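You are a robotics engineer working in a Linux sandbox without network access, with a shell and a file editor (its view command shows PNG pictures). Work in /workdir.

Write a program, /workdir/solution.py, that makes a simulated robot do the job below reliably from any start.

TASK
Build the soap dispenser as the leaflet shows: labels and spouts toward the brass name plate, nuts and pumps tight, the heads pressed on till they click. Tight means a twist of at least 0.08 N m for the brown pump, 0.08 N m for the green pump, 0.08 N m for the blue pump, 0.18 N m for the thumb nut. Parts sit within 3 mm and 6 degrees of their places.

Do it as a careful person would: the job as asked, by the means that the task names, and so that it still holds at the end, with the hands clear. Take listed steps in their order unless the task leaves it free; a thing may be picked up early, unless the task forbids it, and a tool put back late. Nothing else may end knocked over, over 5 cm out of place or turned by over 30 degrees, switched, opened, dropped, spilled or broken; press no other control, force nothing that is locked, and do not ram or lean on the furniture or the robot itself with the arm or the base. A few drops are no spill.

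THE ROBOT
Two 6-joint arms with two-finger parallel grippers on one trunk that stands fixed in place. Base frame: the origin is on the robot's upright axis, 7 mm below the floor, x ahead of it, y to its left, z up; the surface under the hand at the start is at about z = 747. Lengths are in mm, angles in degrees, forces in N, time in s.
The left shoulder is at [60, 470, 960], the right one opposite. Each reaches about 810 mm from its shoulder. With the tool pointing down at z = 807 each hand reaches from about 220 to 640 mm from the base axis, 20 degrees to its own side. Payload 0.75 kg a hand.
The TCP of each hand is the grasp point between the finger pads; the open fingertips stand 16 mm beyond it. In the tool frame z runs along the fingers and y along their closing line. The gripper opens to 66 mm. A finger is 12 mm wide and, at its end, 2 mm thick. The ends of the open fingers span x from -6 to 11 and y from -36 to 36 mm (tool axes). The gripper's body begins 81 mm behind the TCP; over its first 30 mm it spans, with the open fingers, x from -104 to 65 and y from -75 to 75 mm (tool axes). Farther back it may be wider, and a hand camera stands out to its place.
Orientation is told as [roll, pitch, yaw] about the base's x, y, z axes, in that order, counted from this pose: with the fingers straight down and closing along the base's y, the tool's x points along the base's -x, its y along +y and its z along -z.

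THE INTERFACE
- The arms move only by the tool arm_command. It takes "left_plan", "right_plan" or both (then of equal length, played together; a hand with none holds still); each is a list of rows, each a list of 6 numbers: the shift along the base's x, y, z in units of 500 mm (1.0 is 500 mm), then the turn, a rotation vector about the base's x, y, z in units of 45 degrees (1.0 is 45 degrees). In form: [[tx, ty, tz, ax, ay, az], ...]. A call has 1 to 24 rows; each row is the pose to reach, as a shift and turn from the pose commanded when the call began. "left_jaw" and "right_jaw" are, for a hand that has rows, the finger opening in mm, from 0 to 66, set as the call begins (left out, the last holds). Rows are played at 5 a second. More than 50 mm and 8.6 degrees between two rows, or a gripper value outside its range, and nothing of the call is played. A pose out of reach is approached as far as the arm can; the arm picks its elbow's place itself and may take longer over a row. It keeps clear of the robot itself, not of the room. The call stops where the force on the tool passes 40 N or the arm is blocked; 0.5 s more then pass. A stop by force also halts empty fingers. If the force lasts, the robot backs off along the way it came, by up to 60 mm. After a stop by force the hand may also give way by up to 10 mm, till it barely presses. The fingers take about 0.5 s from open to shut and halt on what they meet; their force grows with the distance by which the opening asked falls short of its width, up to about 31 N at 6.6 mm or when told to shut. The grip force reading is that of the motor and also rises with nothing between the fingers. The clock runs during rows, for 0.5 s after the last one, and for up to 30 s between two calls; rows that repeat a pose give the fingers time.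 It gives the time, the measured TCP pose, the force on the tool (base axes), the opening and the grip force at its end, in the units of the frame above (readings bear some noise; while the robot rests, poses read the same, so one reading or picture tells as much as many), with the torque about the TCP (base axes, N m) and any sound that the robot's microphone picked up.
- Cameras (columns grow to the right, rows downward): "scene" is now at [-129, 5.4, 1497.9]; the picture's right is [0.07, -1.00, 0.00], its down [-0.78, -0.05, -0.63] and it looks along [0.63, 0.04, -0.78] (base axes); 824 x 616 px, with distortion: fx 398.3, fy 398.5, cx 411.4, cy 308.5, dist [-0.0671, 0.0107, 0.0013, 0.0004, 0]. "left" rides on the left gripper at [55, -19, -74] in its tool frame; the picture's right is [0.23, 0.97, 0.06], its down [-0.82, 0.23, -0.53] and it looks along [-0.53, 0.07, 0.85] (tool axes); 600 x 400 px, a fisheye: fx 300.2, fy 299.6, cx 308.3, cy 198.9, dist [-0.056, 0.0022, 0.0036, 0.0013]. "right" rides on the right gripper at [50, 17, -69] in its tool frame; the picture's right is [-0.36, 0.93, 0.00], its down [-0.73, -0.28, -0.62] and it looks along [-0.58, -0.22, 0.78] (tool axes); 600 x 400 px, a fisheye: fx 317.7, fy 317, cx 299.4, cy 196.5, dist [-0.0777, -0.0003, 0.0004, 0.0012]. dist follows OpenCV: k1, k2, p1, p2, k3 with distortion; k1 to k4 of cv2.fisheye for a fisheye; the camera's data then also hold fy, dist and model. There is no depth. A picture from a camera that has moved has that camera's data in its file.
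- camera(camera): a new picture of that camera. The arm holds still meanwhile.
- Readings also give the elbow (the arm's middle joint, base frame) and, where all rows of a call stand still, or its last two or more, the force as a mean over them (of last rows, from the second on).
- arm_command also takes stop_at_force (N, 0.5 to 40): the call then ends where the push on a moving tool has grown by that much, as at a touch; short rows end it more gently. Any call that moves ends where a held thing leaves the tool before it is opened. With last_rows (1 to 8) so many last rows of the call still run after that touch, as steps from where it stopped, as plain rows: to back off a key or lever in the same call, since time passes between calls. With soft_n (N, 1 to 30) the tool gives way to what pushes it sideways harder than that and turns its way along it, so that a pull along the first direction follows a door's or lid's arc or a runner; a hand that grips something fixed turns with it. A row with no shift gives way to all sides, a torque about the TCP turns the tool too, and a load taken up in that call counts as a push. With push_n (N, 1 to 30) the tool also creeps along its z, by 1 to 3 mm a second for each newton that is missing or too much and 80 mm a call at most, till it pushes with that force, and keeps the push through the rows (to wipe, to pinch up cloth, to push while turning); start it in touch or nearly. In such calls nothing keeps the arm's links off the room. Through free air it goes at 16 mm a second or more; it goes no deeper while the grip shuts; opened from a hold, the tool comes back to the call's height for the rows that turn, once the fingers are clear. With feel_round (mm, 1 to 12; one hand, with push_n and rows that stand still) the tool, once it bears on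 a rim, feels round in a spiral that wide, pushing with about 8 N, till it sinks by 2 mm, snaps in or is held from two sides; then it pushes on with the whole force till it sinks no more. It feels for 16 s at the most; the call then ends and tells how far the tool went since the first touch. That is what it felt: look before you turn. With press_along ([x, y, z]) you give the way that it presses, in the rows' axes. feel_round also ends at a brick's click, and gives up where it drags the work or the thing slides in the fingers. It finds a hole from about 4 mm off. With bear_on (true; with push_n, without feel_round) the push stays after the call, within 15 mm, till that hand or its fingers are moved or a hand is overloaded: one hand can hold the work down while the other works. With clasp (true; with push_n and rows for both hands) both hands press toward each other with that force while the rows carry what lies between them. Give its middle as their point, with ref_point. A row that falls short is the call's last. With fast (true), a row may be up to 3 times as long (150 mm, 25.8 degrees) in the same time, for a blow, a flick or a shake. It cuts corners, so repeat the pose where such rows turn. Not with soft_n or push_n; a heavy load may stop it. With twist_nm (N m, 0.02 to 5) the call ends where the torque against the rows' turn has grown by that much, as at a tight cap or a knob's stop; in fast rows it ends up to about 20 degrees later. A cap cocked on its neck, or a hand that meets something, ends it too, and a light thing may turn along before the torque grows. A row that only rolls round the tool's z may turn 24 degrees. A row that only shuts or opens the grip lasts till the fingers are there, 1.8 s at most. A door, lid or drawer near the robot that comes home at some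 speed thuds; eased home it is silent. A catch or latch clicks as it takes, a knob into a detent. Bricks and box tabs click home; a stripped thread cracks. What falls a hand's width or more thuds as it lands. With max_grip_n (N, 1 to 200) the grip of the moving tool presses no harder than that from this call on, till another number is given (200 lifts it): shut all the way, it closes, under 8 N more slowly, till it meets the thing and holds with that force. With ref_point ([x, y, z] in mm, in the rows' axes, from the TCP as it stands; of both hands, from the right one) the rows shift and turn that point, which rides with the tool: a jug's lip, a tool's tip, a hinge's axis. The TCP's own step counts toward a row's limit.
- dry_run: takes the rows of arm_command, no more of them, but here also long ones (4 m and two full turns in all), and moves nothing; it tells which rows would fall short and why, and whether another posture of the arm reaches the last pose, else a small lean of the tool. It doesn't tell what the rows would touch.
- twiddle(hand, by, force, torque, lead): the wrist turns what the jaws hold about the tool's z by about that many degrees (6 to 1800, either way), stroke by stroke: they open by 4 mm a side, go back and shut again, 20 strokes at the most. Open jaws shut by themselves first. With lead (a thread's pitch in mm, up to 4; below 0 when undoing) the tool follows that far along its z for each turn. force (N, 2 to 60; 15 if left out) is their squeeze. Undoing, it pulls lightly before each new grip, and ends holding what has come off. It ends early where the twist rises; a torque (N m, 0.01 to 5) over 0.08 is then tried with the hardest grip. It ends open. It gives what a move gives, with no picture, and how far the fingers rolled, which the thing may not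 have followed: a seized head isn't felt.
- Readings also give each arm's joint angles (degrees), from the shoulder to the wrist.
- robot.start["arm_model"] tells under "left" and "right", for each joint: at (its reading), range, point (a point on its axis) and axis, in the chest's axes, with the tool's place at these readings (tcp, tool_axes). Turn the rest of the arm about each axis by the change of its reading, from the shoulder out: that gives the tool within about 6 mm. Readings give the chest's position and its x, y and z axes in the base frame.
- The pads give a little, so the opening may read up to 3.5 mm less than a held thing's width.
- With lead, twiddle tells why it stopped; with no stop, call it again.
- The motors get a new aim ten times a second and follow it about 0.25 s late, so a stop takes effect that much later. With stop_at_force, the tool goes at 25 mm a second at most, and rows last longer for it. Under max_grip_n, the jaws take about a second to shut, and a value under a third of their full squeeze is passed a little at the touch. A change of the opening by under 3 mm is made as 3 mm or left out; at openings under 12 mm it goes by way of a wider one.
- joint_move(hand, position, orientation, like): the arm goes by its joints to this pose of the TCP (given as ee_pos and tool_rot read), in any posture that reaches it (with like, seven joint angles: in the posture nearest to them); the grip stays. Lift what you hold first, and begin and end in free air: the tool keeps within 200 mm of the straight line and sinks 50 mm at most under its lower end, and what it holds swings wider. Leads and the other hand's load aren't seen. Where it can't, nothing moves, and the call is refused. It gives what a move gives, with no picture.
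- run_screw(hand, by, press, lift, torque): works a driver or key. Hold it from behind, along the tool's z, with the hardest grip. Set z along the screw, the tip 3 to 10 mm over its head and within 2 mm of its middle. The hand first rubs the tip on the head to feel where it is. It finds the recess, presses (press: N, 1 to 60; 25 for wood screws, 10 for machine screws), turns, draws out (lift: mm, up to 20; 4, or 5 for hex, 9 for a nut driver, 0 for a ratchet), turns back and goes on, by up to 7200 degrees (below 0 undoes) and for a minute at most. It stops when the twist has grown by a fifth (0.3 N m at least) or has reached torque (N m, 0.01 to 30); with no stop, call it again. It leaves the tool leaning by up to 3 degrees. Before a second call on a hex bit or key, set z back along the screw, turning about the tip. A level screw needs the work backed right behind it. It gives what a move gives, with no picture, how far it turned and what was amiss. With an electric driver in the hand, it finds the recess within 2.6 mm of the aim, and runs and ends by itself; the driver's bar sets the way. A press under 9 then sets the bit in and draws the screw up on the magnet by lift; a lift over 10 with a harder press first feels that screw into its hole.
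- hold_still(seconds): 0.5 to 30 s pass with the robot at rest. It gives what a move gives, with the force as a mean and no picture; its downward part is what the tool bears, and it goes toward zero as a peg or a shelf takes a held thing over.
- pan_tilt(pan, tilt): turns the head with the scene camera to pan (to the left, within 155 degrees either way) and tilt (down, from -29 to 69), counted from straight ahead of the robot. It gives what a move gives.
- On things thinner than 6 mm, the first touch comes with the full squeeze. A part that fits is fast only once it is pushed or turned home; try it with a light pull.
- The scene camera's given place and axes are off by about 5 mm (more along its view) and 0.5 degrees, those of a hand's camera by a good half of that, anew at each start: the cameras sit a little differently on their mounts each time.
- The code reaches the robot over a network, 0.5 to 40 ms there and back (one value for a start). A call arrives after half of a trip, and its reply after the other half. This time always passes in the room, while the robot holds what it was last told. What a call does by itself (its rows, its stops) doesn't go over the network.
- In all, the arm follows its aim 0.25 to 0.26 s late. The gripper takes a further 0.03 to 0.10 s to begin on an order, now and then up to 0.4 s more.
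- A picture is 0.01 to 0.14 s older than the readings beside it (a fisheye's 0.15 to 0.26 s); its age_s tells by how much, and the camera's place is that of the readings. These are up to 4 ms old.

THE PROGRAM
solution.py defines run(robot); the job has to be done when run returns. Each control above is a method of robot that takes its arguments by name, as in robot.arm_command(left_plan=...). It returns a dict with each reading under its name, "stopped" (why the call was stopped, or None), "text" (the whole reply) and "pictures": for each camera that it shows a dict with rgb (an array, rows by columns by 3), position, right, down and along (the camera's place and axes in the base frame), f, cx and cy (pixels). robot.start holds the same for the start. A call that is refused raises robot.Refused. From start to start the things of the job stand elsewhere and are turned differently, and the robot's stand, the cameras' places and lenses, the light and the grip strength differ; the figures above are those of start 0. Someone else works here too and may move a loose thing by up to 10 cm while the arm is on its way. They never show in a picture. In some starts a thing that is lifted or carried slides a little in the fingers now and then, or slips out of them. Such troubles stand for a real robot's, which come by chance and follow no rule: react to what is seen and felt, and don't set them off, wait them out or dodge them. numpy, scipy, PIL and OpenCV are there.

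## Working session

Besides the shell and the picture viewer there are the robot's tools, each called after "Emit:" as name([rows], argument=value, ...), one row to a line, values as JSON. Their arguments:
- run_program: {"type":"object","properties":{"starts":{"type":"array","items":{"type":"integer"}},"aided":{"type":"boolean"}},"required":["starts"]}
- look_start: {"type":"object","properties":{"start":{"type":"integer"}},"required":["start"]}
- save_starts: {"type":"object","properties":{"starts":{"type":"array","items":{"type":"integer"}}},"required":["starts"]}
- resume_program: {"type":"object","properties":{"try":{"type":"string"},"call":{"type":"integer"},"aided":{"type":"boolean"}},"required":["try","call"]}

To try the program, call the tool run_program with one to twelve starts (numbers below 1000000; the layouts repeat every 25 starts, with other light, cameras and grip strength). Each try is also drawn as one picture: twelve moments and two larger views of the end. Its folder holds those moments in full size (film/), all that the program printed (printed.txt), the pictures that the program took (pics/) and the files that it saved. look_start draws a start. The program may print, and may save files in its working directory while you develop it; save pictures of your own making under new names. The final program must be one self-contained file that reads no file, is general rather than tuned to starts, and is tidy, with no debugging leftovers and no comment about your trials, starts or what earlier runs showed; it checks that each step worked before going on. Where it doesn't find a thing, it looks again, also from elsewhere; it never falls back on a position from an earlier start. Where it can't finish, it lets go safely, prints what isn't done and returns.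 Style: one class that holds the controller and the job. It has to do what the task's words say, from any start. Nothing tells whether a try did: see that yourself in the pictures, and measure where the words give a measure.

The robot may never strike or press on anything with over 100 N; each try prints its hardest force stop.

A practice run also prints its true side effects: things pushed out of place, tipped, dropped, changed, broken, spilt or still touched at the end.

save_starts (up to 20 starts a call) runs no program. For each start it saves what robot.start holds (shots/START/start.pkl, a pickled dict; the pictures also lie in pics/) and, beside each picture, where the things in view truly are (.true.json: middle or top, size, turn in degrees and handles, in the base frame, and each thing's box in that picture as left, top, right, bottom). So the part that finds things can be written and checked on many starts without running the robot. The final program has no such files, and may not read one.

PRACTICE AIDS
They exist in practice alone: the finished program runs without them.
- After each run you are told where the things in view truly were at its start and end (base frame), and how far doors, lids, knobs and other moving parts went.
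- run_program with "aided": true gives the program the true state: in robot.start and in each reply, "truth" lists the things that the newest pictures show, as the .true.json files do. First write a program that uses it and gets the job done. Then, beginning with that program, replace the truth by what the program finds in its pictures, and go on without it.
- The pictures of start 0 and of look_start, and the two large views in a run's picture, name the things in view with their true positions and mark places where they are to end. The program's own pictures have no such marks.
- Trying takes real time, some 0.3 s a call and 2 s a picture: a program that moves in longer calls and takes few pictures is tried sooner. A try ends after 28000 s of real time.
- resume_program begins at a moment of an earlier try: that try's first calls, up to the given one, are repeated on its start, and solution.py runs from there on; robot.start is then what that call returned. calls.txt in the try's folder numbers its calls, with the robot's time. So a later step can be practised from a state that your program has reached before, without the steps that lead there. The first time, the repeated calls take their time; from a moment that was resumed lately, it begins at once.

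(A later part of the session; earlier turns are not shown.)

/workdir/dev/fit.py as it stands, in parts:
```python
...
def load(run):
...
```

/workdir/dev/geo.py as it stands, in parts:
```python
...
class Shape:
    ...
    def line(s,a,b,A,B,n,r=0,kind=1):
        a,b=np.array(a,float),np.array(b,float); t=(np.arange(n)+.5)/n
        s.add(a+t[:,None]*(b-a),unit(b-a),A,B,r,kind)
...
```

```bash
cd /workdir && cat dev/kin.py dev/rob.py && cat solution.py && cat tab.py crop.py mont.py
```

```text
from geo import *
import pickle
from scipy.optimize import least_squares
J6=[0,1,3,4,5,6]
class Chain:
    def __init__(s,start,h):
        m=start['arm_model'][h]; c=np.array(start['chest position']); s.q0=np.array(m['at'])[J6]; s.p=np.array(m['point'])[J6]+c; s.a=unit(np.array(m['axis'])[J6])
        u,_,v=np.linalg.svd(np.array(m['tool_axes']).T); s.T=frame(np.array(m['tcp'])+c,u@v)
    def fk(s,q):
        T=np.eye(4); P=[];A=[]
        for p,a,d in zip(s.p,s.a,q-s.q0):
            P.append(apply(T,p)); A.append(T[:3,:3]@a); R=turn(a*d); T=T@frame(p-R@p,R)
        return T@s.T,np.array(P),np.array(A)
    def grav(s,q):
        T,P,A=s.fk(q); C=[(P[1]+P[2])/2,(P[2]+P[4])/2,P[4]*.55+T[:3,3]*.45]; m=[.8,.7,.8]; first=[1,2,5]
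        return np.array([sum(np.cross(c-P[j],-EZ*9.8*mm)@A[j]/1000 for c,mm,f in zip(C,m,first) if j<=f) for j in range(6)])
if __name__=='__main__':
  D=pickle.load(open('cams.pkl','rb'))
  for run,V in D.items():
    st=pickle.load(open(f'../runs/{run}/log.pkl','rb'))[0][2]
    for h in ('left','right'):
        ch=Chain(st,h); S=[v for v in V if v[0]==h]; Q=np.array([v[3][h+'_joint angles'] for v in S])[:,J6]
        e=np.array([gap(ch.fk(q)[0],tool(v[3],h)) for q,v in zip(Q,S)]); print(run,h,'fk-read',e.mean(0),e.std(0))
        C=[inv(tool(v[3],h))@v[2] for v in S]; print(' mount',np.mean([c[:3,3] for c in C],0),np.std([c[:3,3] for c in C],0))
        G=np.array([ch.grav(q) for q in Q]); dQ=np.diff(Q,axis=0,prepend=Q[:1])
        def res(x,mode):
            r=[]
            for q,v,c,g,dq in zip(Q,S,C,G,dQ):
                d=x[:6].copy()
                if mode>0: d+=x[12:18]*g
                if mode>1: d+=x[18:24]*np.tanh(dq/1)
                if mode>2: d+=x[24:30]*np.tanh(g/.05)
                T=ch.fk(q+d)[0]@inv(ch.fk(q)[0])@tool(v[3],h)@c@frame(x[6:9],turn(x[9:12]))
                r.append(gap(T,v[1])*[1,1,1,4,4,4])
            return np.r_[np.concatenate(r),x[:6]/3,x[6:9]/3,x[9:12]/.4,x[12:]/1.]
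        for mode in range(4):
            o=least_squares(res,np.zeros(30),args=(mode,),loss='soft_l1'); r=res(o.x,mode)[:6*len(S)].reshape(-1,6)/[1,1,1,4,4,4]
            print('  mode',mode,'rms',r.std(0),'off',o.x[:6],'cam',o.x[6:12],'\n      ',o.x[12:12+6*mode])
from geo import *
import time,pickle
SH={'left':np.array([60,470,960.]),'right':np.array([60,-470,960.])}
class X:
    def __init__(s,robot):
        s.r=robot; s.last=robot.start; s.log=[('start',{},robot.start,robot.start)]
    def call(s,name,**k):
        o=getattr(s.r,name)(**k)
        if 'left_ee_pos' in o: s.last=o
        s.log.append((name,k,o,s.last))
        return o
    def pose(s,h): return tool(s.last,h)
    def rows(s,h,ds,jaw=None,**k):
        k[h+'_plan']=[[float(a) for a in np.r_[np.array(d[:3])/500,np.array(d[3:])/45]] for d in ds]
        if jaw is not None: k[h+'_jaw']=float(jaw)
        return s.call('arm_command',**k)
    def go(s,h,T,jaw=None,it=1,v=30,**k):
        for _ in range(it):
            d=gap(T,s.pose(h))
            n=int(min(24,max(1,np.ceil(np.linalg.norm(d[:3])/v),np.ceil(np.linalg.norm(d[3:])/7))))
            o=s.rows(h,[d*(i+1)/n for i in range(n)],jaw,**k)
        return o
    def pic(s,c): return s.call('camera',camera=c)['pictures'][c]
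    def save(s): pickle.dump(s.log,open('log.pkl','wb'))
def look(h,target,dist,tilt,spin,side=0):
    """tool pose whose camera looks roughly at target; tilt outward, spin about tool z"""
    d=np.array(target[:2])-SH[h][:2]; az=np.degrees(np.arctan2(d[1],d[0]))
    R=turn(EZ*az)@turn(EX*side)@turn(-EY*tilt)@DOWN@turn(-EZ*spin)
    ax=R@unit([-.3,0,.95]); eye=np.array(target)-ax*dist
    return frame(eye-R@[52,0,-72],R)
from kin import Chain,J6
def ik(ch,T,q):
    q=np.array(q,float)
    for _ in range(20):
        F,P,A=ch.fk(q); J=np.r_[np.radians(np.cross(A,F[:3,3]-P)).T,A.T]; e=gap(T,F); q+=np.clip(np.linalg.solve(J,e),-15,15)
        if abs(e).max()<1e-3: break
    return q
class Servo:
    def __init__(s,x,h,gain=1.):
        s.x=x; s.h=h; s.ch=Chain(x.r.start,h); s.u=np.zeros(6); s.gain=gain
    def Q(s): return ik(s.ch,s.x.pose(s.h),np.array(s.x.last[s.h+'_joint angles'])[J6])
    def band(s,q):
        g=s.ch.grav(q); return s.gain*np.array([.1,.05+.09*abs(g[1]),.35,.22,.25,.08]),np.array([0,-.2*g[1],0,0,0,0])
    def go(s,T,v=30,jaw=None,**k):
        T0=s.x.pose(s.h); d=gap(T,T0); n=int(min(23,max(1,np.ceil(np.linalg.norm(d[:3])/v),np.ceil(np.linalg.norm(d[3:])/6))))
        q=q0=s.Q(); u=s.u.copy(); b0,c0=s.band(q); C0=s.ch.fk(q+b0*u+c0)[0]; ds=[]
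        for i in range(n):
            q1=ik(s.ch,nudge(T0,d*(i+1)/n),q); u=np.where(abs(q1-q)>.06,np.sign(q1-q),u*.7); q=q1; b,c=s.band(q); ds.append(gap(s.ch.fk(q+b*u+c)[0],C0))
        o=s.x.rows(s.h,ds+ds[-1:],jaw,**k)
        s.u=np.clip(u+(q-s.Q())/b,-1,1)
        return o
import sys; sys.path.insert(0,'/workdir/dev')
from rob import *
def run(robot):
    x=X(robot)
    x.go('right',frame([250,-520,1050],rpy(0,0,0)))
    s=Servo(x,'left',.7)
    T=frame([330,10,930],rpy(0,0,-50))
    s.go(T); s.go(T)
    r=Servo(x,'right',.7)
    def path(q1):
        q0=r.Q(); n=int(np.ceil(abs(q1-q0).max()/40))
        for i in range(n): r.go(r.ch.fk(q0+(q1-q0)*(i+1)/n)[0])
    path(np.array([20,-20,125,0,30,0.]))
    path(np.array([58,-25,140,0,15,0.]))
    x.pic('right')
    for yaw,jaw in ((-25,66),(65,66),(65,20),(-115,20),(-205,20),(-25,0)):
        T=frame([330,10,930],rpy(0,0,yaw)); s.go(T,jaw=jaw); s.go(T); s.go(T); x.pic('right'); x.pic('scene')
    x.save()
import json,glob,pickle,numpy as np
def things(i):
    out={}
    for c in ['scene','left','right']:
        for t in json.load(open(f'shots/{i}/pics/000_{c}.true.json'))['things']:
            out[(t['name'],tuple(t['centre']))]=t
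    return list(out.values())
if __name__=='__main__':
  for i in range(28):
    T=things(i)
    s=pickle.load(open(f'shots/{i}/start.pkl','rb'))
    print(i, 'n',len(T),'cam',s['pictures']['scene']['position'],s['pictures']['scene']['f'],s['head pan, tilt'], 'L',s['left_ee_pos'],'R',s['right_ee_pos'])
    print('   ','; '.join(f"{t['name'].replace('pump','p').replace('bottle','b').replace('dispenser ','')} {t['centre'][0]:.0f},{t['centre'][1]:.0f} y{t['yaw']:.0f}"+(f" T{t['tilt']}" if t['tilt'] not in (0,90) else '') for t in T), 'z',T[0]['foot_top_z'][0])
import sys,cv2
p=sys.argv[1]; x0,y0,x1,y1=map(int,sys.argv[2:6]); s=float(sys.argv[6]); out=sys.argv[7] if len(sys.argv)>7 else 'v/c.png'
im=cv2.imread(p)[y0:y1,x0:x1]
cv2.imwrite(out,cv2.resize(im,None,fx=s,fy=s,interpolation=cv2.INTER_CUBIC))
import sys,cv2,numpy as np
# mont.py out cols scale files...
out=sys.argv[1]; cols=int(sys.argv[2]); s=float(sys.argv[3]); fs=sys.argv[4:]
ims=[]
for f in fs:
    im=cv2.imread(f); im=cv2.resize(im,None,fx=s,fy=s,interpolation=cv2.INTER_CUBIC if s>1 else cv2.INTER_AREA)
    cv2.putText(im,f.split('/')[-1][:-4],(3,14),0,0.5,(0,255,255),1); ims.append(im)
H=max(i.shape[0] for i in ims); W=max(i.shape[1] for i in ims)
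ims=[cv2.copyMakeBorder(i,0,H-i.shape[0],0,W-i.shape[1],0) for i in ims]
while len(ims)%cols: ims.append(np.zeros_like(ims[0]))
cv2.imwrite(out,np.vstack([np.hstack(ims[i:i+cols]) for i in range(0,len(ims),cols)]))
```

```bash
cd /workdir && python tab.py; ls runs/*; cat shots/0/pics/000_scene.true.json | head -c 3000
```

```text
0 n 16 cam [-129.     5.4 1497.9] 398.3 [3.9, 51.1] L [424.8, 342.2, 1071.1] R [397.2, -122.8, 970.0]
    base 348,108 y-5; brown b 417,459 y147; green b 421,290 y-147; blue b 572,447 y-36; lock bar 282,335 y100; brown p 465,-198 y-68; brown p head 305,-47 y-154; green p 419,-451 y-59; green p head 502,-112 y89; blue p 446,5 y-32; blue p head 374,-153 y-75; thumb nut 256,-210 y-4; thumb nut 597,-96 y-38; p stand 560,-246 y-70; bar rest 284,331 y-79; leaflet 654,155 y-82 z 747.0
1 n 15 cam [-132.6    4.2 1493.2] 404.9 [3.2, 54.7] L [381.4, 169.0, 969.4] R [322.8, -141.2, 994.7]
    base 466,64 y-70; brown b 481,271 y21; green b 567,326 y-4; blue b 404,238 y-84; lock bar 429,439 y-128; brown p 387,-229 y-54; brown p head 569,-76 y-70; green p 674,-150 y-59; green p head 567,153 y-30; blue p 487,-336 y-50; blue p head 671,77 y-10; thumb nut 601,67 y-65; thumb nut 325,10 y-88; bar rest 424,436 y-114; p stand 616,-226 y-88 z 745.0
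2 n 15 cam [-132.9   -2.8 1492.8] 499.2 [-2.1, 55.0] L [340.8, 86.4, 992.4] R [325.4, -135.9, 1032.1]
    base 396,54 y172; brown b 643,50 y-112; green b 574,253 y-53; blue b 630,445 y14; lock bar 276,311 y-104; brown p 620,-64 y-165; brown p head 361,-94 y-59; green p 369,-188 y-122; green p head 449,-111 y-173; blue p 701,-313 y113; blue p head 514,-198 y94; thumb nut 425,-367 y139; thumb nut 504,-310 y-92; bar rest 275,308 y-83; p stand 638,-287 y-86 z 741.0
3 n 15 cam [-131.4    4.5 1494.6] 409.3 [3.3, 53.5] L [353.1, 223.6, 1068.2] R [333.2, -115.2, 1008.2]
    base 519,157 y-46; brown b 613,536 y-20; green b 311,187 y-31; blue b 364,337 y-178; lock bar 281,422 y86; brown p 415,-75 y-147; brown p head 358,-180 y175; green p 351,39 y-152; green p head 289,-70 y157; blue p 602,-246 y154; blue p head 320,-287 y40; thumb nut 518,-378 y-156; thumb nut 300,102 y-160; p stand 538,-112 y-117; bar rest 283,416 y-87 z 731.0
4 n 16 cam [-134.8   15.5 1492.4] 385.4 [12.2, 55.3] L [330.0, 124.5, 1021.2] R [327.3, -130.2, 1016.1]
    base 355,68 y6; brown b 396,344 y18; green b 338,438 y-62; blue b 497,348 y143; lock bar 317,257 y113; brown p 601,-203 y-94; brown p head 372,-318 y83; green p 350,-43 y161; green p head 480,-380 y-99; blue p 466,-285 y-7; blue p head 552,-56 y-166; thumb nut 346,-174 y49; thumb nut 228,199 y70; bar rest 321,256 y-83; p stand 550,-161 y-32; leaflet 728,102 y-78 z 748.0
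5 n 15 cam [-139.3    2.9 1485.8] 488.8 [2.4, 60.6] L [342.0, 84.0, 1024.4] R [325.5, -135.2, 1007.7]
    base 439,4 y-100; brown b 477,389 y-15; green b 529,202 y-147; blue b 680,416 y-132; lock bar 341,364 y96; brown p 422,-394 y180; brown p head 243,-340 y-173; green p 566,-340 y75; green p head 535,10 y-142; blue p 525,-379 y-32; blue p head 289,-126 y42; thumb nut 285,60 y15; thumb nut 600,81 y-177; p stand 444,-298 y-70; bar rest 341,359 y-84 z 731.0
6 n 16 cam [-134.7   16.2 1492.6] 474.3 [12.6, 55.1] L [334.1, 114.0, 990.1] R [315.5, -159.1, 1043.9]
    base 461,60 y-96; brown b 456,310 y151; green b 269,164 y140; blue b 307,82 y139; lock bar 328,327 y-81; brown p 518,-288 y-145; brown p head 309,-74 y-147; green p 257,-247 y118; green p head 439,-117 y-166; blue p 662,-320 y-136; blue p head 377,-298 y12; thumb nut 280,12 y90; thumb nut 347,-161 y-51; bar rest 323,324 y-91; p stand 561,-273 y-66; leaflet 713,189 y-87 z 740.0
7 n 15 cam [-1.3190e+02 -4.0000e-01  1.4939e+03] 430.5 [-0.4, 54.1] L [345.7, 67.8, 1032.8] R [334.5, -250.3, 1065.7]
    base 543,-98 y120; brown b 291,-90 y-151; green b 584,334 y-74; blue b 486,326 y19; lock bar 302,187 y101; brown p 273,-302 y83; brown p head 436,-288 y-137; green p 501,-266 y43; green p head 390,-566 y-55; blue p 315,-257 y-113; blue p head 329,-532 y90; thumb nut 370,-81 y75; thumb nut 371,-242 y6; bar rest 303,182 y-77; p stand 541,-446 y-39 z 730.0
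8 n 15 cam [-126.9   -6.4 1501. ] 444.5 [-4.5, 48.8] L [343.9, 73.5, 1019.1] R [307.1, -175.3, 1097.9]
    base 486,-59 y64; brown b 493,192 y-149; green b 553,468 y-26; blue b 453,457 y-110; lock bar 295,250 y-104; brown p 428,-510 y134; brown p head 344,-127 y28; green p 500,-500 y-14; green p head 367,-303 y-107; blue p 620,-461 y69; blue p head 276,-22 y125; thumb nut 313,-389 y-168; thumb nut 333,-208 y-26; bar rest 299,251 y-117; p stand 521,-355 y-68 z 750.0
9 n 15 cam [-1.3940e+02  1.4000e+00  1.4857e+03] 388.1 [1.2, 60.7] L [334.0, 251.7, 1066.6] R [343.8, -77.3, 1038.0]
    base 459,173 y160; brown b 530,461 y79; green b 373,319 y58; blue b 469,302 y97; lock bar 277,366 y80; brown p 344,89 y-59; brown p head 263,-306 y-68; green p 447,-381 y-81; green p head 309,-15 y52; blue p 549,22 y-146; blue p head 297,-98 y-127; thumb nut 404,-70 y137; thumb nut 230,161 y24; bar rest 281,368 y-104; p stand 544,-248 y-34 z 745.0
10 n 16 cam [-141.3   12.6 1484.9] 418.7 [10.8, 61.3] L [365.7, 665.9, 1032.7] R [389.0, -258.6, 1011.0]
    base 439,-3 y-114; brown b 325,539 y49; green b 428,308 y-149; blue b 527,260 y-101; lock bar 237,299 y-79; brown p 603,152 y-128; brown p head 468,-281 y-4; green p 457,-175 y39; green p head 423,-373 y156; blue p 356,-284 y80; blue p head 577,5 y-160; thumb nut 568,-114 y-45; thumb nut 310,-127 y-13; p stand 605,-283 y-105; green tea carton 217,945 y-74; coffee spoon 109,896 y-78 z 737.0
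11 n 16 cam [-125.9  -23.3 1507.6] 461.2 [-16.0, 44.3] L [394.6, 470.7, 1024.6] R [395.2, -428.2, 1029.9]
    base 427,-187 y-95; brown b 558,-97 y-100; green b 537,150 y27; blue b 555,42 y0; lock bar 394,188 y-104; brown p 497,-606 y-115; brown p head 225,-386 y114; green p 539,-512 y-92; green p head 220,-510 y-143; blue p 328,-438 y64; blue p head 572,-183 y-107; thumb nut 325,-87 y41; thumb nut 350,-130 y104; p stand 420,-507 y-106; bar rest 397,192 y-124; coffee spoon 510,756 y-104 z 746.0
12 n 14 cam [-130.1    1.7 1496.2] 424.6 [1.3, 52.4] L [268.8, 106.0, 1061.7] R [263.7, -115.5, 1081.7]
    base 523,13 y-139; brown b 454,315 y131; green b 477,214 y100; blue b 529,496 y164; lock bar 334,279 y-108; brown p 470,-361 y-136; brown p head 645,-198 y-145; green p 291,-77 y-127; green p head 668,-254 y-124; blue p head 405,136 y-117; thumb nut 363,-469 y-169; thumb nut 346,-82 y87; bar rest 336,282 y-95; p stand 526,-302 y-103 z 740.0
13 n 16 cam [-135.6   -3.4 1489.8] 484.5 [-2.7, 57.3] L [343.3, 76.4, 972.5] R [391.0, -240.9, 1021.0]
    base 460,57 y10; brown b 525,184 y177; green b 420,382 y-120; blue b 523,277 y-96; lock bar 289,245 y-80; brown p 729,-207 y6; brown p head 535,-380 y127; green p 692,-381 y129; green p head 308,-105 y-125; blue p 578,-296 y-20; blue p head 416,-254 y89; thumb nut 333,-368 y175; thumb nut 406,-113 y-115; bar rest 292,246 y-91; p stand 658,-226 y-51; leaflet 758,167 y-71 z 750.0
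14 n 15 cam [-127.6   26.9 1506.6] 485.5 [18.7, 44.9] L [315.6, 159.2, 1083.6] R [333.3, -114.7, 1030.6]
    base 500,146 y-95; brown b 524,345 y85; green b 600,183 y-126; blue b 595,376 y79; lock bar 325,423 y106; brown p 500,-78 y-112; brown p head 345,-110 y55; green p 647,69 y-66; green p head 301,88 y77; blue p 403,0 y-46; blue p head 438,-98 y-176; thumb nut 273,-38 y-133; thumb nut 302,-195 y-38; p stand 528,-178 y-94; bar rest 324,421 y-100 z 739.0
15 n 15 cam [-139.    -3.2 1486.1] 336.8 [-2.7, 60.4] L [279.9, 70.6, 1046.8] R [408.1, -241.9, 1025.9]
    base 521,-6 y39; brown b 509,308 y26; green b 558,166 y-127; blue b 624,336 y-12; lock bar 331,279 y-41; brown p 609,-171 y-33; brown p head 463,-314 y38; green p 406,-449 y-105; green p head 377,-200 y152; blue p 648,-439 y-79; blue p head 367,-350 y72; thumb nut 585,-471 y-152; thumb nut 305,84 y147; p stand 611,-294 y-70; bar rest 334,274 y-60 z 740.0
16 n 15 cam [-1.3010e+02  2.0000e-01  1.4962e+03] 404.2 [0.2, 52.4] L [340.2, 90.7, 1002.3] R [323.3, -140.2, 1035.2]
    base 446,85 y-172; brown b 771,318 y67; green b 569,339 y128; blue b 687,230 y-17; lock bar 454,380 y117; brown p 553,-80 y33; brown p head 361,-187 y153; green p 536,-165 y81; green p head 355,-85 y-39; blue p 369,-321 y-162; blue p head 260,-154 y-44; thumb nut 387,187 y24; thumb nut 308,-35 y-16; p stand 495,-243 y-97; bar rest 453,382 y-81 z 745.0
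17 n 16 cam [-1.3790e+02  3.0000e-01  1.4871e+03] 383.5 [0.3, 59.5] L [346.6, 62.3, 1030.5] R [397.7, -264.9, 1019.6]
    base 380,-64 y-95; brown b 300,396 y17; green b 379,119 y50; blue b 395,282 y-97; lock bar 263,206 y-93; brown p 286,-55 y-143; brown p head 265,18 y-175; green p 310,-314 y-73; green p head 472,-492 y56; blue p 497,-169 y78; blue p head 272,-189 y-154; thumb nut 205,-163 y162; thumb nut 301,-395 y6; p stand 503,-335 y-77; bar rest 265,205 y-81; leaflet 690,-18 y-89 z 739.0
18 n 16 cam [-142.3  -10.7 1483.7] 409.6 [-9.4, 62.4] L [347.8, 55.6, 1002.3] R [405.1, -302.4, 1008.8]
    base 425,1 y-101; brown b 307,-72 y134; green b 449,209 y-89; blue b 520,191 y147; lock bar 320,217 y-105; brown p 290,-457 y52; brown p head 320,-139 y114; green p 440,-565 y-142; green p head 241,-51 y172; blue p 525,-376 y36; blue p head 378,-474 y-142; thumb nut 299,-295 y-8; thumb nut 616,-444 y13; p stand 487,-385 y-92; bar rest 320,217 y-96; leaflet 754,-101 y-88 z 742.0
19 n 15 cam [-122.5    6.7 1508.3] 412.1 [4.5, 43.8] L [337.4, 103.0, 1046.4] R [364.1, -251.0, 1074.7]
    base 448,-1 y-13; brown b 331,215 y179; green b 395,99 y96; blue b 624,392 y-64; lock bar 446,333 y90; brown p 597,-376 y16; brown p head 287,-383 y41; green p 495,-301 y-179; green p head 613,67 y-69; blue p 306,-214 y76; blue p head 462,151 y-93; thumb nut 398,-235 y106; thumb nut 355,-131 y47; p stand 539,-256 y-81; bar rest 441,332 y-92 z 734.0
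20 n 16 cam [-125.8   18.4 1505.6] 351.1 [12.8, 45.6] L [420.9, 305.6, 1010.8] R [279.9, -68.5, 1038.0]
    base 418,103 y-60; brown b 489,168 y39; green b 427,406 y-28; blue b 242,230 y-81; lock bar 281,435 y80; brown p 385,-144 y-42; brown p head 560,142 y-148; green p 516,-281 y-71; green p head 272,84 y-56; blue p 382,-64 y9; blue p head 339,20 y-171; thumb nut 469,-112 y34; thumb nut 564,68 y155; bar rest 281,441 y-110; leaflet 755,264 y-79; p stand 616,-109 y-80 z 738.0
21 n 15 cam [-131.     2.9 1495. ] 493.3 [2.2, 53.2] L [348.9, 43.4, 991.6] R [391.4, -283.3, 1080.7]
    base 482,9 y-89; brown b 527,200 y123; green b 552,434 y-133; blue b 284,245 y137; lock bar 415,311 y-98; brown p 668,-30 y73; brown p head 505,-253 y-93; green p 411,-202 y155; green p head 407,-335 y-140; blue p 344,-255 y-33; blue p head 705,-386 y138; thumb nut 533,-351 y170; thumb nut 481,-364 y-119; bar rest 410,314 y-102; p stand 628,-230 y-57 z 745.0
22 n 15 cam [-133.8   10.6 1492.5] 484.0 [8.3, 55.2] L [310.4, 169.2, 1056.2] R [344.5, -69.3, 964.5]
    base 533,42 y-166; brown b 524,378 y29; green b 617,163 y170; blue b 555,248 y-63; lock bar 320,221 y-91; brown p 703,-267 y-150; brown p head 357,-75 y-163; green p 570,-91 y-107; green p head 657,231 y-9; blue p 372,-173 y-177; blue p head 519,-363 y-37; thumb nut 529,-260 y75; thumb nut 478,232 y116; bar rest 315,221 y-83; p stand 602,-161 y-36 z 742.0
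23 n 15 cam [-135.1    3.2 1490.3] 464.6 [2.6, 56.9] L [388.1, 151.8, 963.3] R [361.9, -207.4, 1049.7]
    base 538,32 y-96; brown b 572,293 y-148; green b 686,559 y-113; blue b 604,409 y25; lock bar 430,260 y80; brown p 571,-392 y-75; brown p head 449,-92 y-57; green p 630,-5 y61; green p head 444,-6 y-141; blue p 329,-311 y-73; blue p head 358,-97 y26; thumb nut 498,-266 y-72; thumb nut 348,-219 y-72; bar rest 435,262 y-98; p stand 680,-220 y-155 z 740.0
24 n 15 cam [-124.8  -13.5 1505.6] 407.0 [-9.3, 45.6] L [350.2, 29.0, 957.2] R [420.5, -389.0, 1082.1]
    base 405,-22 y-154; brown b 561,62 y-148; green b 573,343 y140; blue b 661,163 y174; lock bar 408,216 y-65; brown p 260,-245 y91; brown p head 401,-115 y114; green p 545,-371 y71; green p head 345,-470 y-1; blue p 272,-355 y152; blue p head 452,-419 y25; thumb nut 327,163 y-53; thumb nut 406,-297 y47; bar rest 412,216 y-82; p stand 569,-314 y-91 z 735.0
25 n 16 cam [-1.2920e+02 -9.0000e-01  1.4974e+03] 499.3 [-0.7, 51.5] L [361.8, 296.5, 1086.4] R [283.2, -51.5, 1043.3]
    base 348,108 y-5; brown b 417,459 y147; green b 421,290 y-147; blue b 572,447 y-36; lock bar 282,335 y100; brown p 465,-198 y-68; brown p head 305,-47 y-154; green p 419,-451 y-59; green p head 502,-112 y89; blue p 446,5 y-32; blue p head 374,-153 y-75; thumb nut 256,-210 y-4; thumb nut 597,-96 y-38; bar rest 284,331 y-79; leaflet 654,155 y-82; p stand 560,-246 y-70 z 747.0
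26 n 15 cam [-138.2   -1.9 1486.9] 390.4 [-1.6, 59.7] L [322.1, 145.8, 1060.8] R [315.7, -158.3, 1083.5]
    base 466,64 y-70; brown b 481,271 y21; green b 567,325 y-4; blue b 404,238 y-84; lock bar 429,439 y-128; brown p 387,-229 y-54; brown p head 568,-76 y-70; green p 674,-150 y-59; green p head 568,152 y-30; blue p 487,-336 y-50; blue p head 671,77 y-10; thumb nut 601,67 y-65; thumb nut 325,10 y-88; p stand 616,-226 y-88; bar rest 425,436 y-114 z 745.0
27 n 15 cam [-122.2   -8.9 1509.1] 360.8 [-6.0, 43.2] L [264.9, 113.8, 1064.3] R [316.1, -156.3, 1044.1]
    base 396,54 y172; brown b 643,50 y-112; green b 574,253 y-53; blue b 630,445 y14; lock bar 276,311 y-104; brown p 620,-64 y-165; brown p head 361,-94 y-59; green p 369,-188 y-122; green p head 449,-111 y-173; blue p 701,-313 y113; blue p head 514,-198 y94; thumb nut 425,-367 y139; thumb nut 504,-310 y-92; bar rest 275,308 y-83; p stand 638,-287 y-86 z 741.0
runs/002_start1:
pics

runs/004_start1:
calls.txt
film
film.png
log.pkl
pics
printed.txt
solution.py

runs/005_start17:
calls.txt
film
film.png
log.pkl
pics
printed.txt
solution.py

runs/005_start4:
calls.txt
film
film.png
log.pkl
pics
printed.txt
solution.py

runs/006_start10:
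calls.txt
film
film.png
log.pkl
pics
printed.txt
solution.py

runs/007_start10:
calls.txt
film
film.png
hyst.pkl
pics
printed.txt
solution.py

runs/007_start36:
calls.txt
film
film.png
hyst.pkl
pics
printed.txt
solution.py

runs/008_start10:
calls.txt
film
film.png
pics
printed.txt
solution.py

runs/009_start4:
calls.txt
film
film.png
log.pkl
pics
printed.txt
solution.py

runs/010_start4:
calls.txt
film
film.png
log.pkl
pics
printed.txt
solution.py

runs/011_start4:
calls.txt
film
film.png
log.pkl
pics
printed.txt
solution.py
{"time_s": 0.0, "things": [{"name": "dispenser base", "centre": [348.0, 108.0, 808.0], "size": [270.0, 78.0, 122.0], "yaw": -5.0, "tilt": 0, "foot_top_z": [747.0, 868.0], "box": [346, 276, 406, 407]}, {"name": "brown bottle", "centre": [417.0, 459.0, 808.0], "size": [48.0, 48.0, 122.0], "yaw": 147.0, "tilt": 0, "foot_top_z": [747.0, 869.0], "box": [211, 281, 251, 329]}, {"name": "green bottle", "centre": [421.0, 290.0, 808.0], "size": [48.0, 48.0, 122.0], "yaw": -147.0, "tilt": 0, "foot_top_z": [747.0, 869.0], "box": [286, 284, 319, 332]}, {"name": "blue bottle", "centre": [572.0, 447.0, 808.0], "size": [48.0, 48.0, 122.0], "yaw": -36.0, "tilt": 0, "foot_top_z": [747.0, 869.0], "box": [240, 234, 274, 280]}, {"name": "lock bar", "centre": [282.0, 335.0, 764.0], "size": [264.0, 40.0, 6.0], "yaw": 100.0, "tilt": 0, "foot_top_z": [761.0, 767.0], "box": [205, 353, 332, 382]}, {"name": "brown pump", "centre": [465.0, -198.0, 763.0], "size": [32.0, 32.0, 134.0], "yaw": -68.0, "tilt": 90, "foot_top_z": [747.0, 779.0], "box": [487, 307, 539, 326]}, {"name": "brown pump head", "centre": [305.0, -47.0, 757.0], "size": [25.0, 48.0, 20.0], "yaw": -154.0, "tilt": 0, "foot_top_z": [747.0, 767.0], "box": [438, 362, 460, 377]}, {"name": "green pump", "centre": [419.0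, -451.0, 763.0], "size": [32.0, 32.0, 134.0], "yaw": -59.0, "tilt": 90, "foot_top_z": [747.0, 779.0], "box": [603, 324, 645, 351]}, {"name": "green pump head", "centre": [502.0, -112.0, 757.0], "size": [25.0, 48.0, 20.0], "yaw": 89.0, "tilt": 0, "foot_top_z": [747.0, 767.0], "box": [471, 292, 482, 312]}, {"name": "blue pump", "centre": [446.0, 5.0, 763.0], "size": [32.0, 32.0, 134.0], "yaw": -32.0, "tilt": 90, "foot_top_z": [747.0, 779.0], "box": [410, 298, 444, 335]}, {"name": "blue pump head", "centre": [374.0, -153.0, 757.0], "size": [25.0, 48.0, 20.0], "yaw": -75.0, "tilt": 0, "foot_top_z": [747.0, 767.0], "box": [489, 336, 503, 356]}, {"name": "thumb nut", "centre": [256.0, -210.0, 755.0], "size": [26.0, 26.0, 16.0], "yaw": -4.0, "tilt": 0, "foot_top_z": [747.0, 763.0], "box": [520, 389, 535, 404]}, {"name": "thumb nut", "centre": [597.0, -96.0, 755.0], "size": [26.0, 26.0, 16.0], "yaw": -38.0, "tilt": 0, "foot_top_z": [747.0, 763.0], "box": [463, 269, 473, 280]}, {"name": "pump stand", "centre": [560.0, -246.0, 802.0], "size": [206.0, 90.0, 110.0], "yaw": -70.0, "tilt": 0, "foot_top_z": [747.0, 857.0], "box": [483, 245, 579, 311]}, {"name": "bar rest", "centre": [284.0, 331.0, 754.0], "size": [172.0, 70.0, 14.0], "yaw": -79.0, "tilt": 0, "foot_top_z": [747.0, 761.0], "box": [229, 350, 314, 390]}, {"name": "leaflet", "centre": [654.0, 155.0, 879.0], "size": [420.0, 193.0, 265.0], "yaw": -82.0, "tilt": 0, "foot_top_z": [747.0, 1012.0], "box": [275, 153, 459, 286]}]}
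```

View /workdir/start0/pics/000_scene.png

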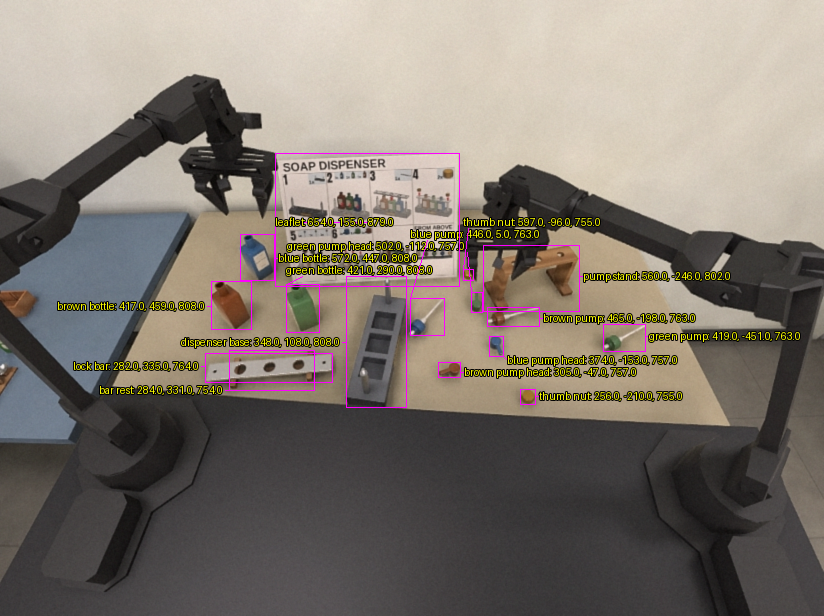

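```bash
cd /workdir && ls runs/005_start4/pics | grep png | head -80 | tr '\n' ' '; ls runs/004_start1/pics | grep png | tr '\n' ' '; python mont.py v/m.png 3 0.9 $(ls runs/005_start4/pics/*_left.png | sed -n '2p;5p;8p;10p;14p;18p') $(ls runs/005_start4/pics/*_right.png | sed -n '2p;8p;12p')
```

```text
000_left.png 000_right.png 000_scene.png 005_scene.png 007_left.png 009_left.png 011_left.png 014_left.png 016_left.png 018_left.png 020_left.png 025_left.png 029_left.png 033_left.png 036_left.png 040_left.png 043_left.png 047_left.png 050_left.png 054_left.png 057_left.png 061_left.png 064_left.png 068_left.png 072_left.png 075_left.png 079_left.png 082_left.png 086_left.png 089_left.png 093_left.png 096_left.png 100_left.png 103_left.png 107_left.png 110_left.png 114_left.png 117_right.png 120_right.png 122_right.png 124_right.png 126_right.png 128_right.png 131_right.png 135_right.png 139_right.png 142_right.png 145_right.png 149_right.png 152_right.png 155_right.png 159_right.png 162_right.png 165_right.png 169_right.png 172_right.png 175_right.png 179_right.png 182_right.png 185_right.png 189_right.png 192_right.png 196_right.png 199_right.png 202_right.png 206_right.png 209_right.png 212_right.png 215_right.png 219_right.png 000_left.png 000_right.png 000_scene.png 006_scene.png 011_left.png 014_left.png 017_left.png 021_left.png 024_left.png 028_left.png 031_left.png 034_left.png 038_left.png 041_left.png 045_left.png 048_right.png 052_right.png 055_right.png 059_right.png 062_right.png 066_right.png 069_right.png 073_right.png 076_right.png 
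```

View /workdir/v/m.png

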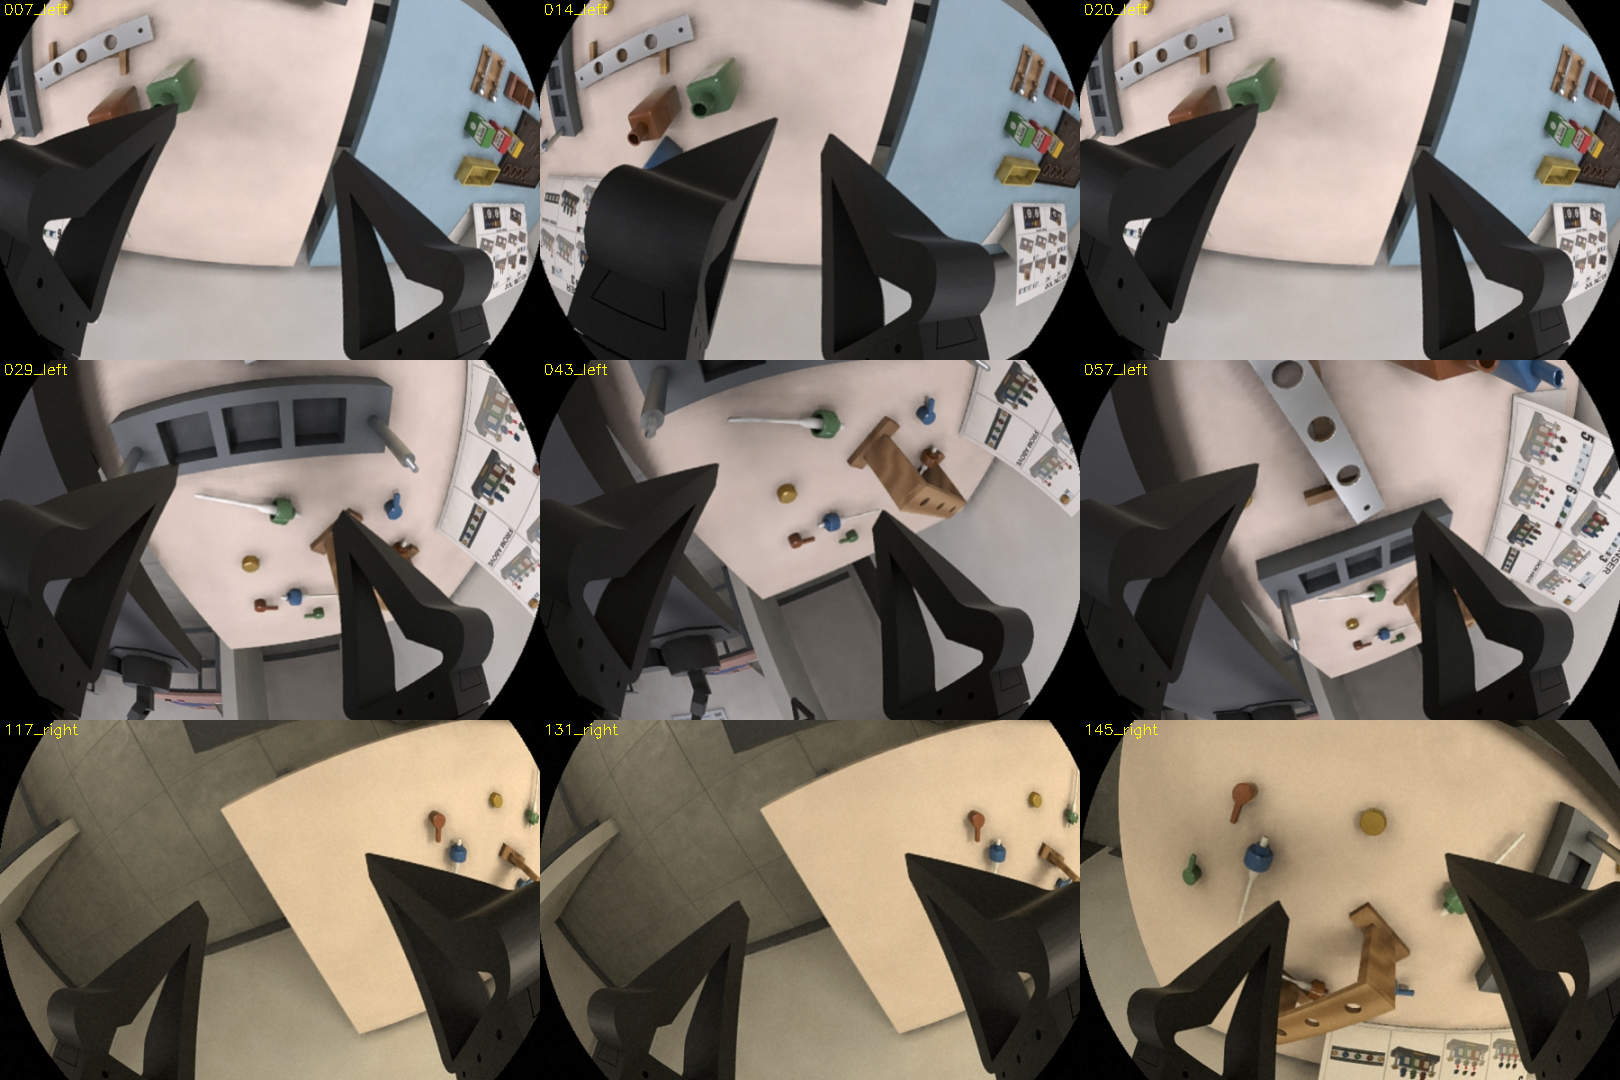

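```bash
cd /workdir && cat > v/g.py <<'E'
import sys,cv2,numpy as np
out=sys.argv[1]; cols=int(sys.argv[2]); s=float(sys.argv[3]); ims=[]
for f in sys.argv[4:]:
    im=cv2.imread(f); im=(255*(im/255.)**.5).astype(np.uint8); im=cv2.resize(im,None,fx=s,fy=s,interpolation=cv2.INTER_CUBIC)
    for x in range(0,600,50): cv2.putText(im,str(x),(int(x*s),10),0,.35,(0,0,255),1); cv2.line(im,(int(x*s),0),(int(x*s),6),(0,0,255))
    for y in range(0,400,50): cv2.putText(im,str(y),(0,int(y*s)),0,.35,(0,0,255),1); cv2.line(im,(0,int(y*s)),(6,int(y*s)),(0,0,255))
    ims.append(im)
cv2.imwrite(out,np.vstack([np.hstack(ims[i:i+cols]) for i in range(0,len(ims),cols)]))
E
python v/g.py v/m.png 2 1.5 runs/005_start4/pics/{007,014,016}_left.png runs/005_start4/pics/124_right.png; python - <<'E'
import pickle
L=pickle.load(open('/workdir/runs/005_start4/log.pkl','rb'))
for i,(n,k,o,l) in enumerate(L[:22]):
    if n=='camera': print(i,k,l['left_opening'],l['right_opening'])
print(L[0][2].keys()); print(L[0][2]['arm_model']['left']); print(L[0][2]['arm_model']['right']); print(L[3][2]['text'])
E
```

```text
4 {'camera': 'scene'} 66.0 66.0
6 {'camera': 'left'} 66.0 66.0
8 {'camera': 'left'} 49.9 66.0
10 {'camera': 'left'} 35.0 66.0
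12 {'camera': 'left'} 20.1 66.0
14 {'camera': 'left'} 8.1 66.0
16 {'camera': 'left'} 0.0 66.0
18 {'camera': 'left'} 65.7 66.0
dict_keys(['stopped', 'text', 't', 'left_ee_pos', 'left_tool_rot', 'left_force', 'left_wrist_torque', 'left_opening', 'left_grasp_force', 'left_joint angles', 'left_elbow', 'right_ee_pos', 'right_tool_rot', 'right_force', 'right_wrist_torque', 'right_opening', 'right_grasp_force', 'right_joint angles', 'right_elbow', 'chest position', 'chest axes', 'head pan, tilt', 'truth', 'pictures', 'arm_model'])
{'at': [52.0, 16.52, 0.0, 75.38, 0.01, 89.19, 51.72], 'range': [[-175.0, 175.0], [-104.0, 70.0], [0.0, 0.0], [2.0, 178.0], [-175.0, 175.0], [-105.0, 126.0], [-175.0, 175.0]], 'point': [[60.0, 470.0, -48.0], [60.0, 470.0, 0.0], [60.0, 470.0, 0.0], [147.7, 357.8, 270.7], [270.7, 200.3, 264.1], [332.3, 121.5, 260.7], [331.0, 123.1, 156.0]], 'axis': [[0.0, 0.0, -1.0], [0.788, 0.6156, 0.0], [0.0, 0.0, 0.0], [0.788, 0.6156, 0.0], [-0.6153, 0.7876, 0.0331], [0.788, 0.6156, -0.0002], [0.0118, -0.0148, 0.9998]], 'slides': [False, False, False, False, False, False, False], 'tcp': [330.0, 124.5, 61.0], 'tool_axes': [[-0.9999, 0.004, 0.0111], [0.0042, 0.9999, 0.0148], [-0.011, 0.0148, -0.9998]]}
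{'at': [51.79, 15.23, 0.0, 78.21, 0.02, 87.52, 51.49], 'range': [[-175.0, 175.0], [-104.0, 70.0], [0.0, 0.0], [2.0, 178.0], [-175.0, 175.0], [-105.0, 126.0], [-175.0, 175.0]], 'point': [[60.0, -470.0, -48.1], [60.0, -470.0, 0.0], [60.0, -470.0, 0.0], [144.3, -362.9, 273.8], [267.7, -206.1, 261.8], [329.5, -127.6, 255.8], [328.4, -129.0, 151.1]], 'axis': [[0.0, 0.0, 1.0], [-0.7858, 0.6185, 0.0], [0.0, 0.0, 0.0], [-0.7858, 0.6185, 0.0], [0.6174, 0.7844, -0.06], [-0.7858, 0.6185, 0.0004], [-0.0107, -0.0129, -0.9999]], 'slides': [False, False, False, False, False, False, False], 'tcp': [327.4, -130.2, 56.1], 'tool_axes': [[-0.9999, -0.0043, 0.0099], [-0.0045, 0.9999, -0.0129], [-0.0099, -0.0129, -0.9999]]}
t: 7.9
left_ee_pos: [251.8, 520.7, 1053.0]
left_tool_rot: [-0.9, 0.2, -0.1]
left_force: [3.0, 0.5, 0.9]
left_wrist_torque: [0.13, -0.15, 0.02]
left_opening: 66.0
left_grasp_force: 0.1
left_joint angles: [-15.6, -30.3, 0.0, 119.6, 0.8, 91.1, -15.8]
left_elbow: [-35.9, 443.0, 1249.2]
right_ee_pos: [248.6, -519.5, 1054.0]
right_tool_rot: [0.9, 0.2, 0.0]
right_force: [3.1, -0.3, -0.1]
right_wrist_torque: [-0.15, -0.23, -0.04]
right_opening: 66.0
right_grasp_force: 0.1
right_joint angles: [-15.6, -31.0, 0.0, 119.8, 0.8, 91.6, -15.6]
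right_elbow: [-40.0, -441.9, 1248.1]
chest position: [-0.0, -0.1, 959.8]
chest axes: [[1.0, 0.0, 0.0], [0.0, 1.0, 0.0], [0.0, 0.0, 1.0]]
head pan, tilt: [0.1, 55.0]
```

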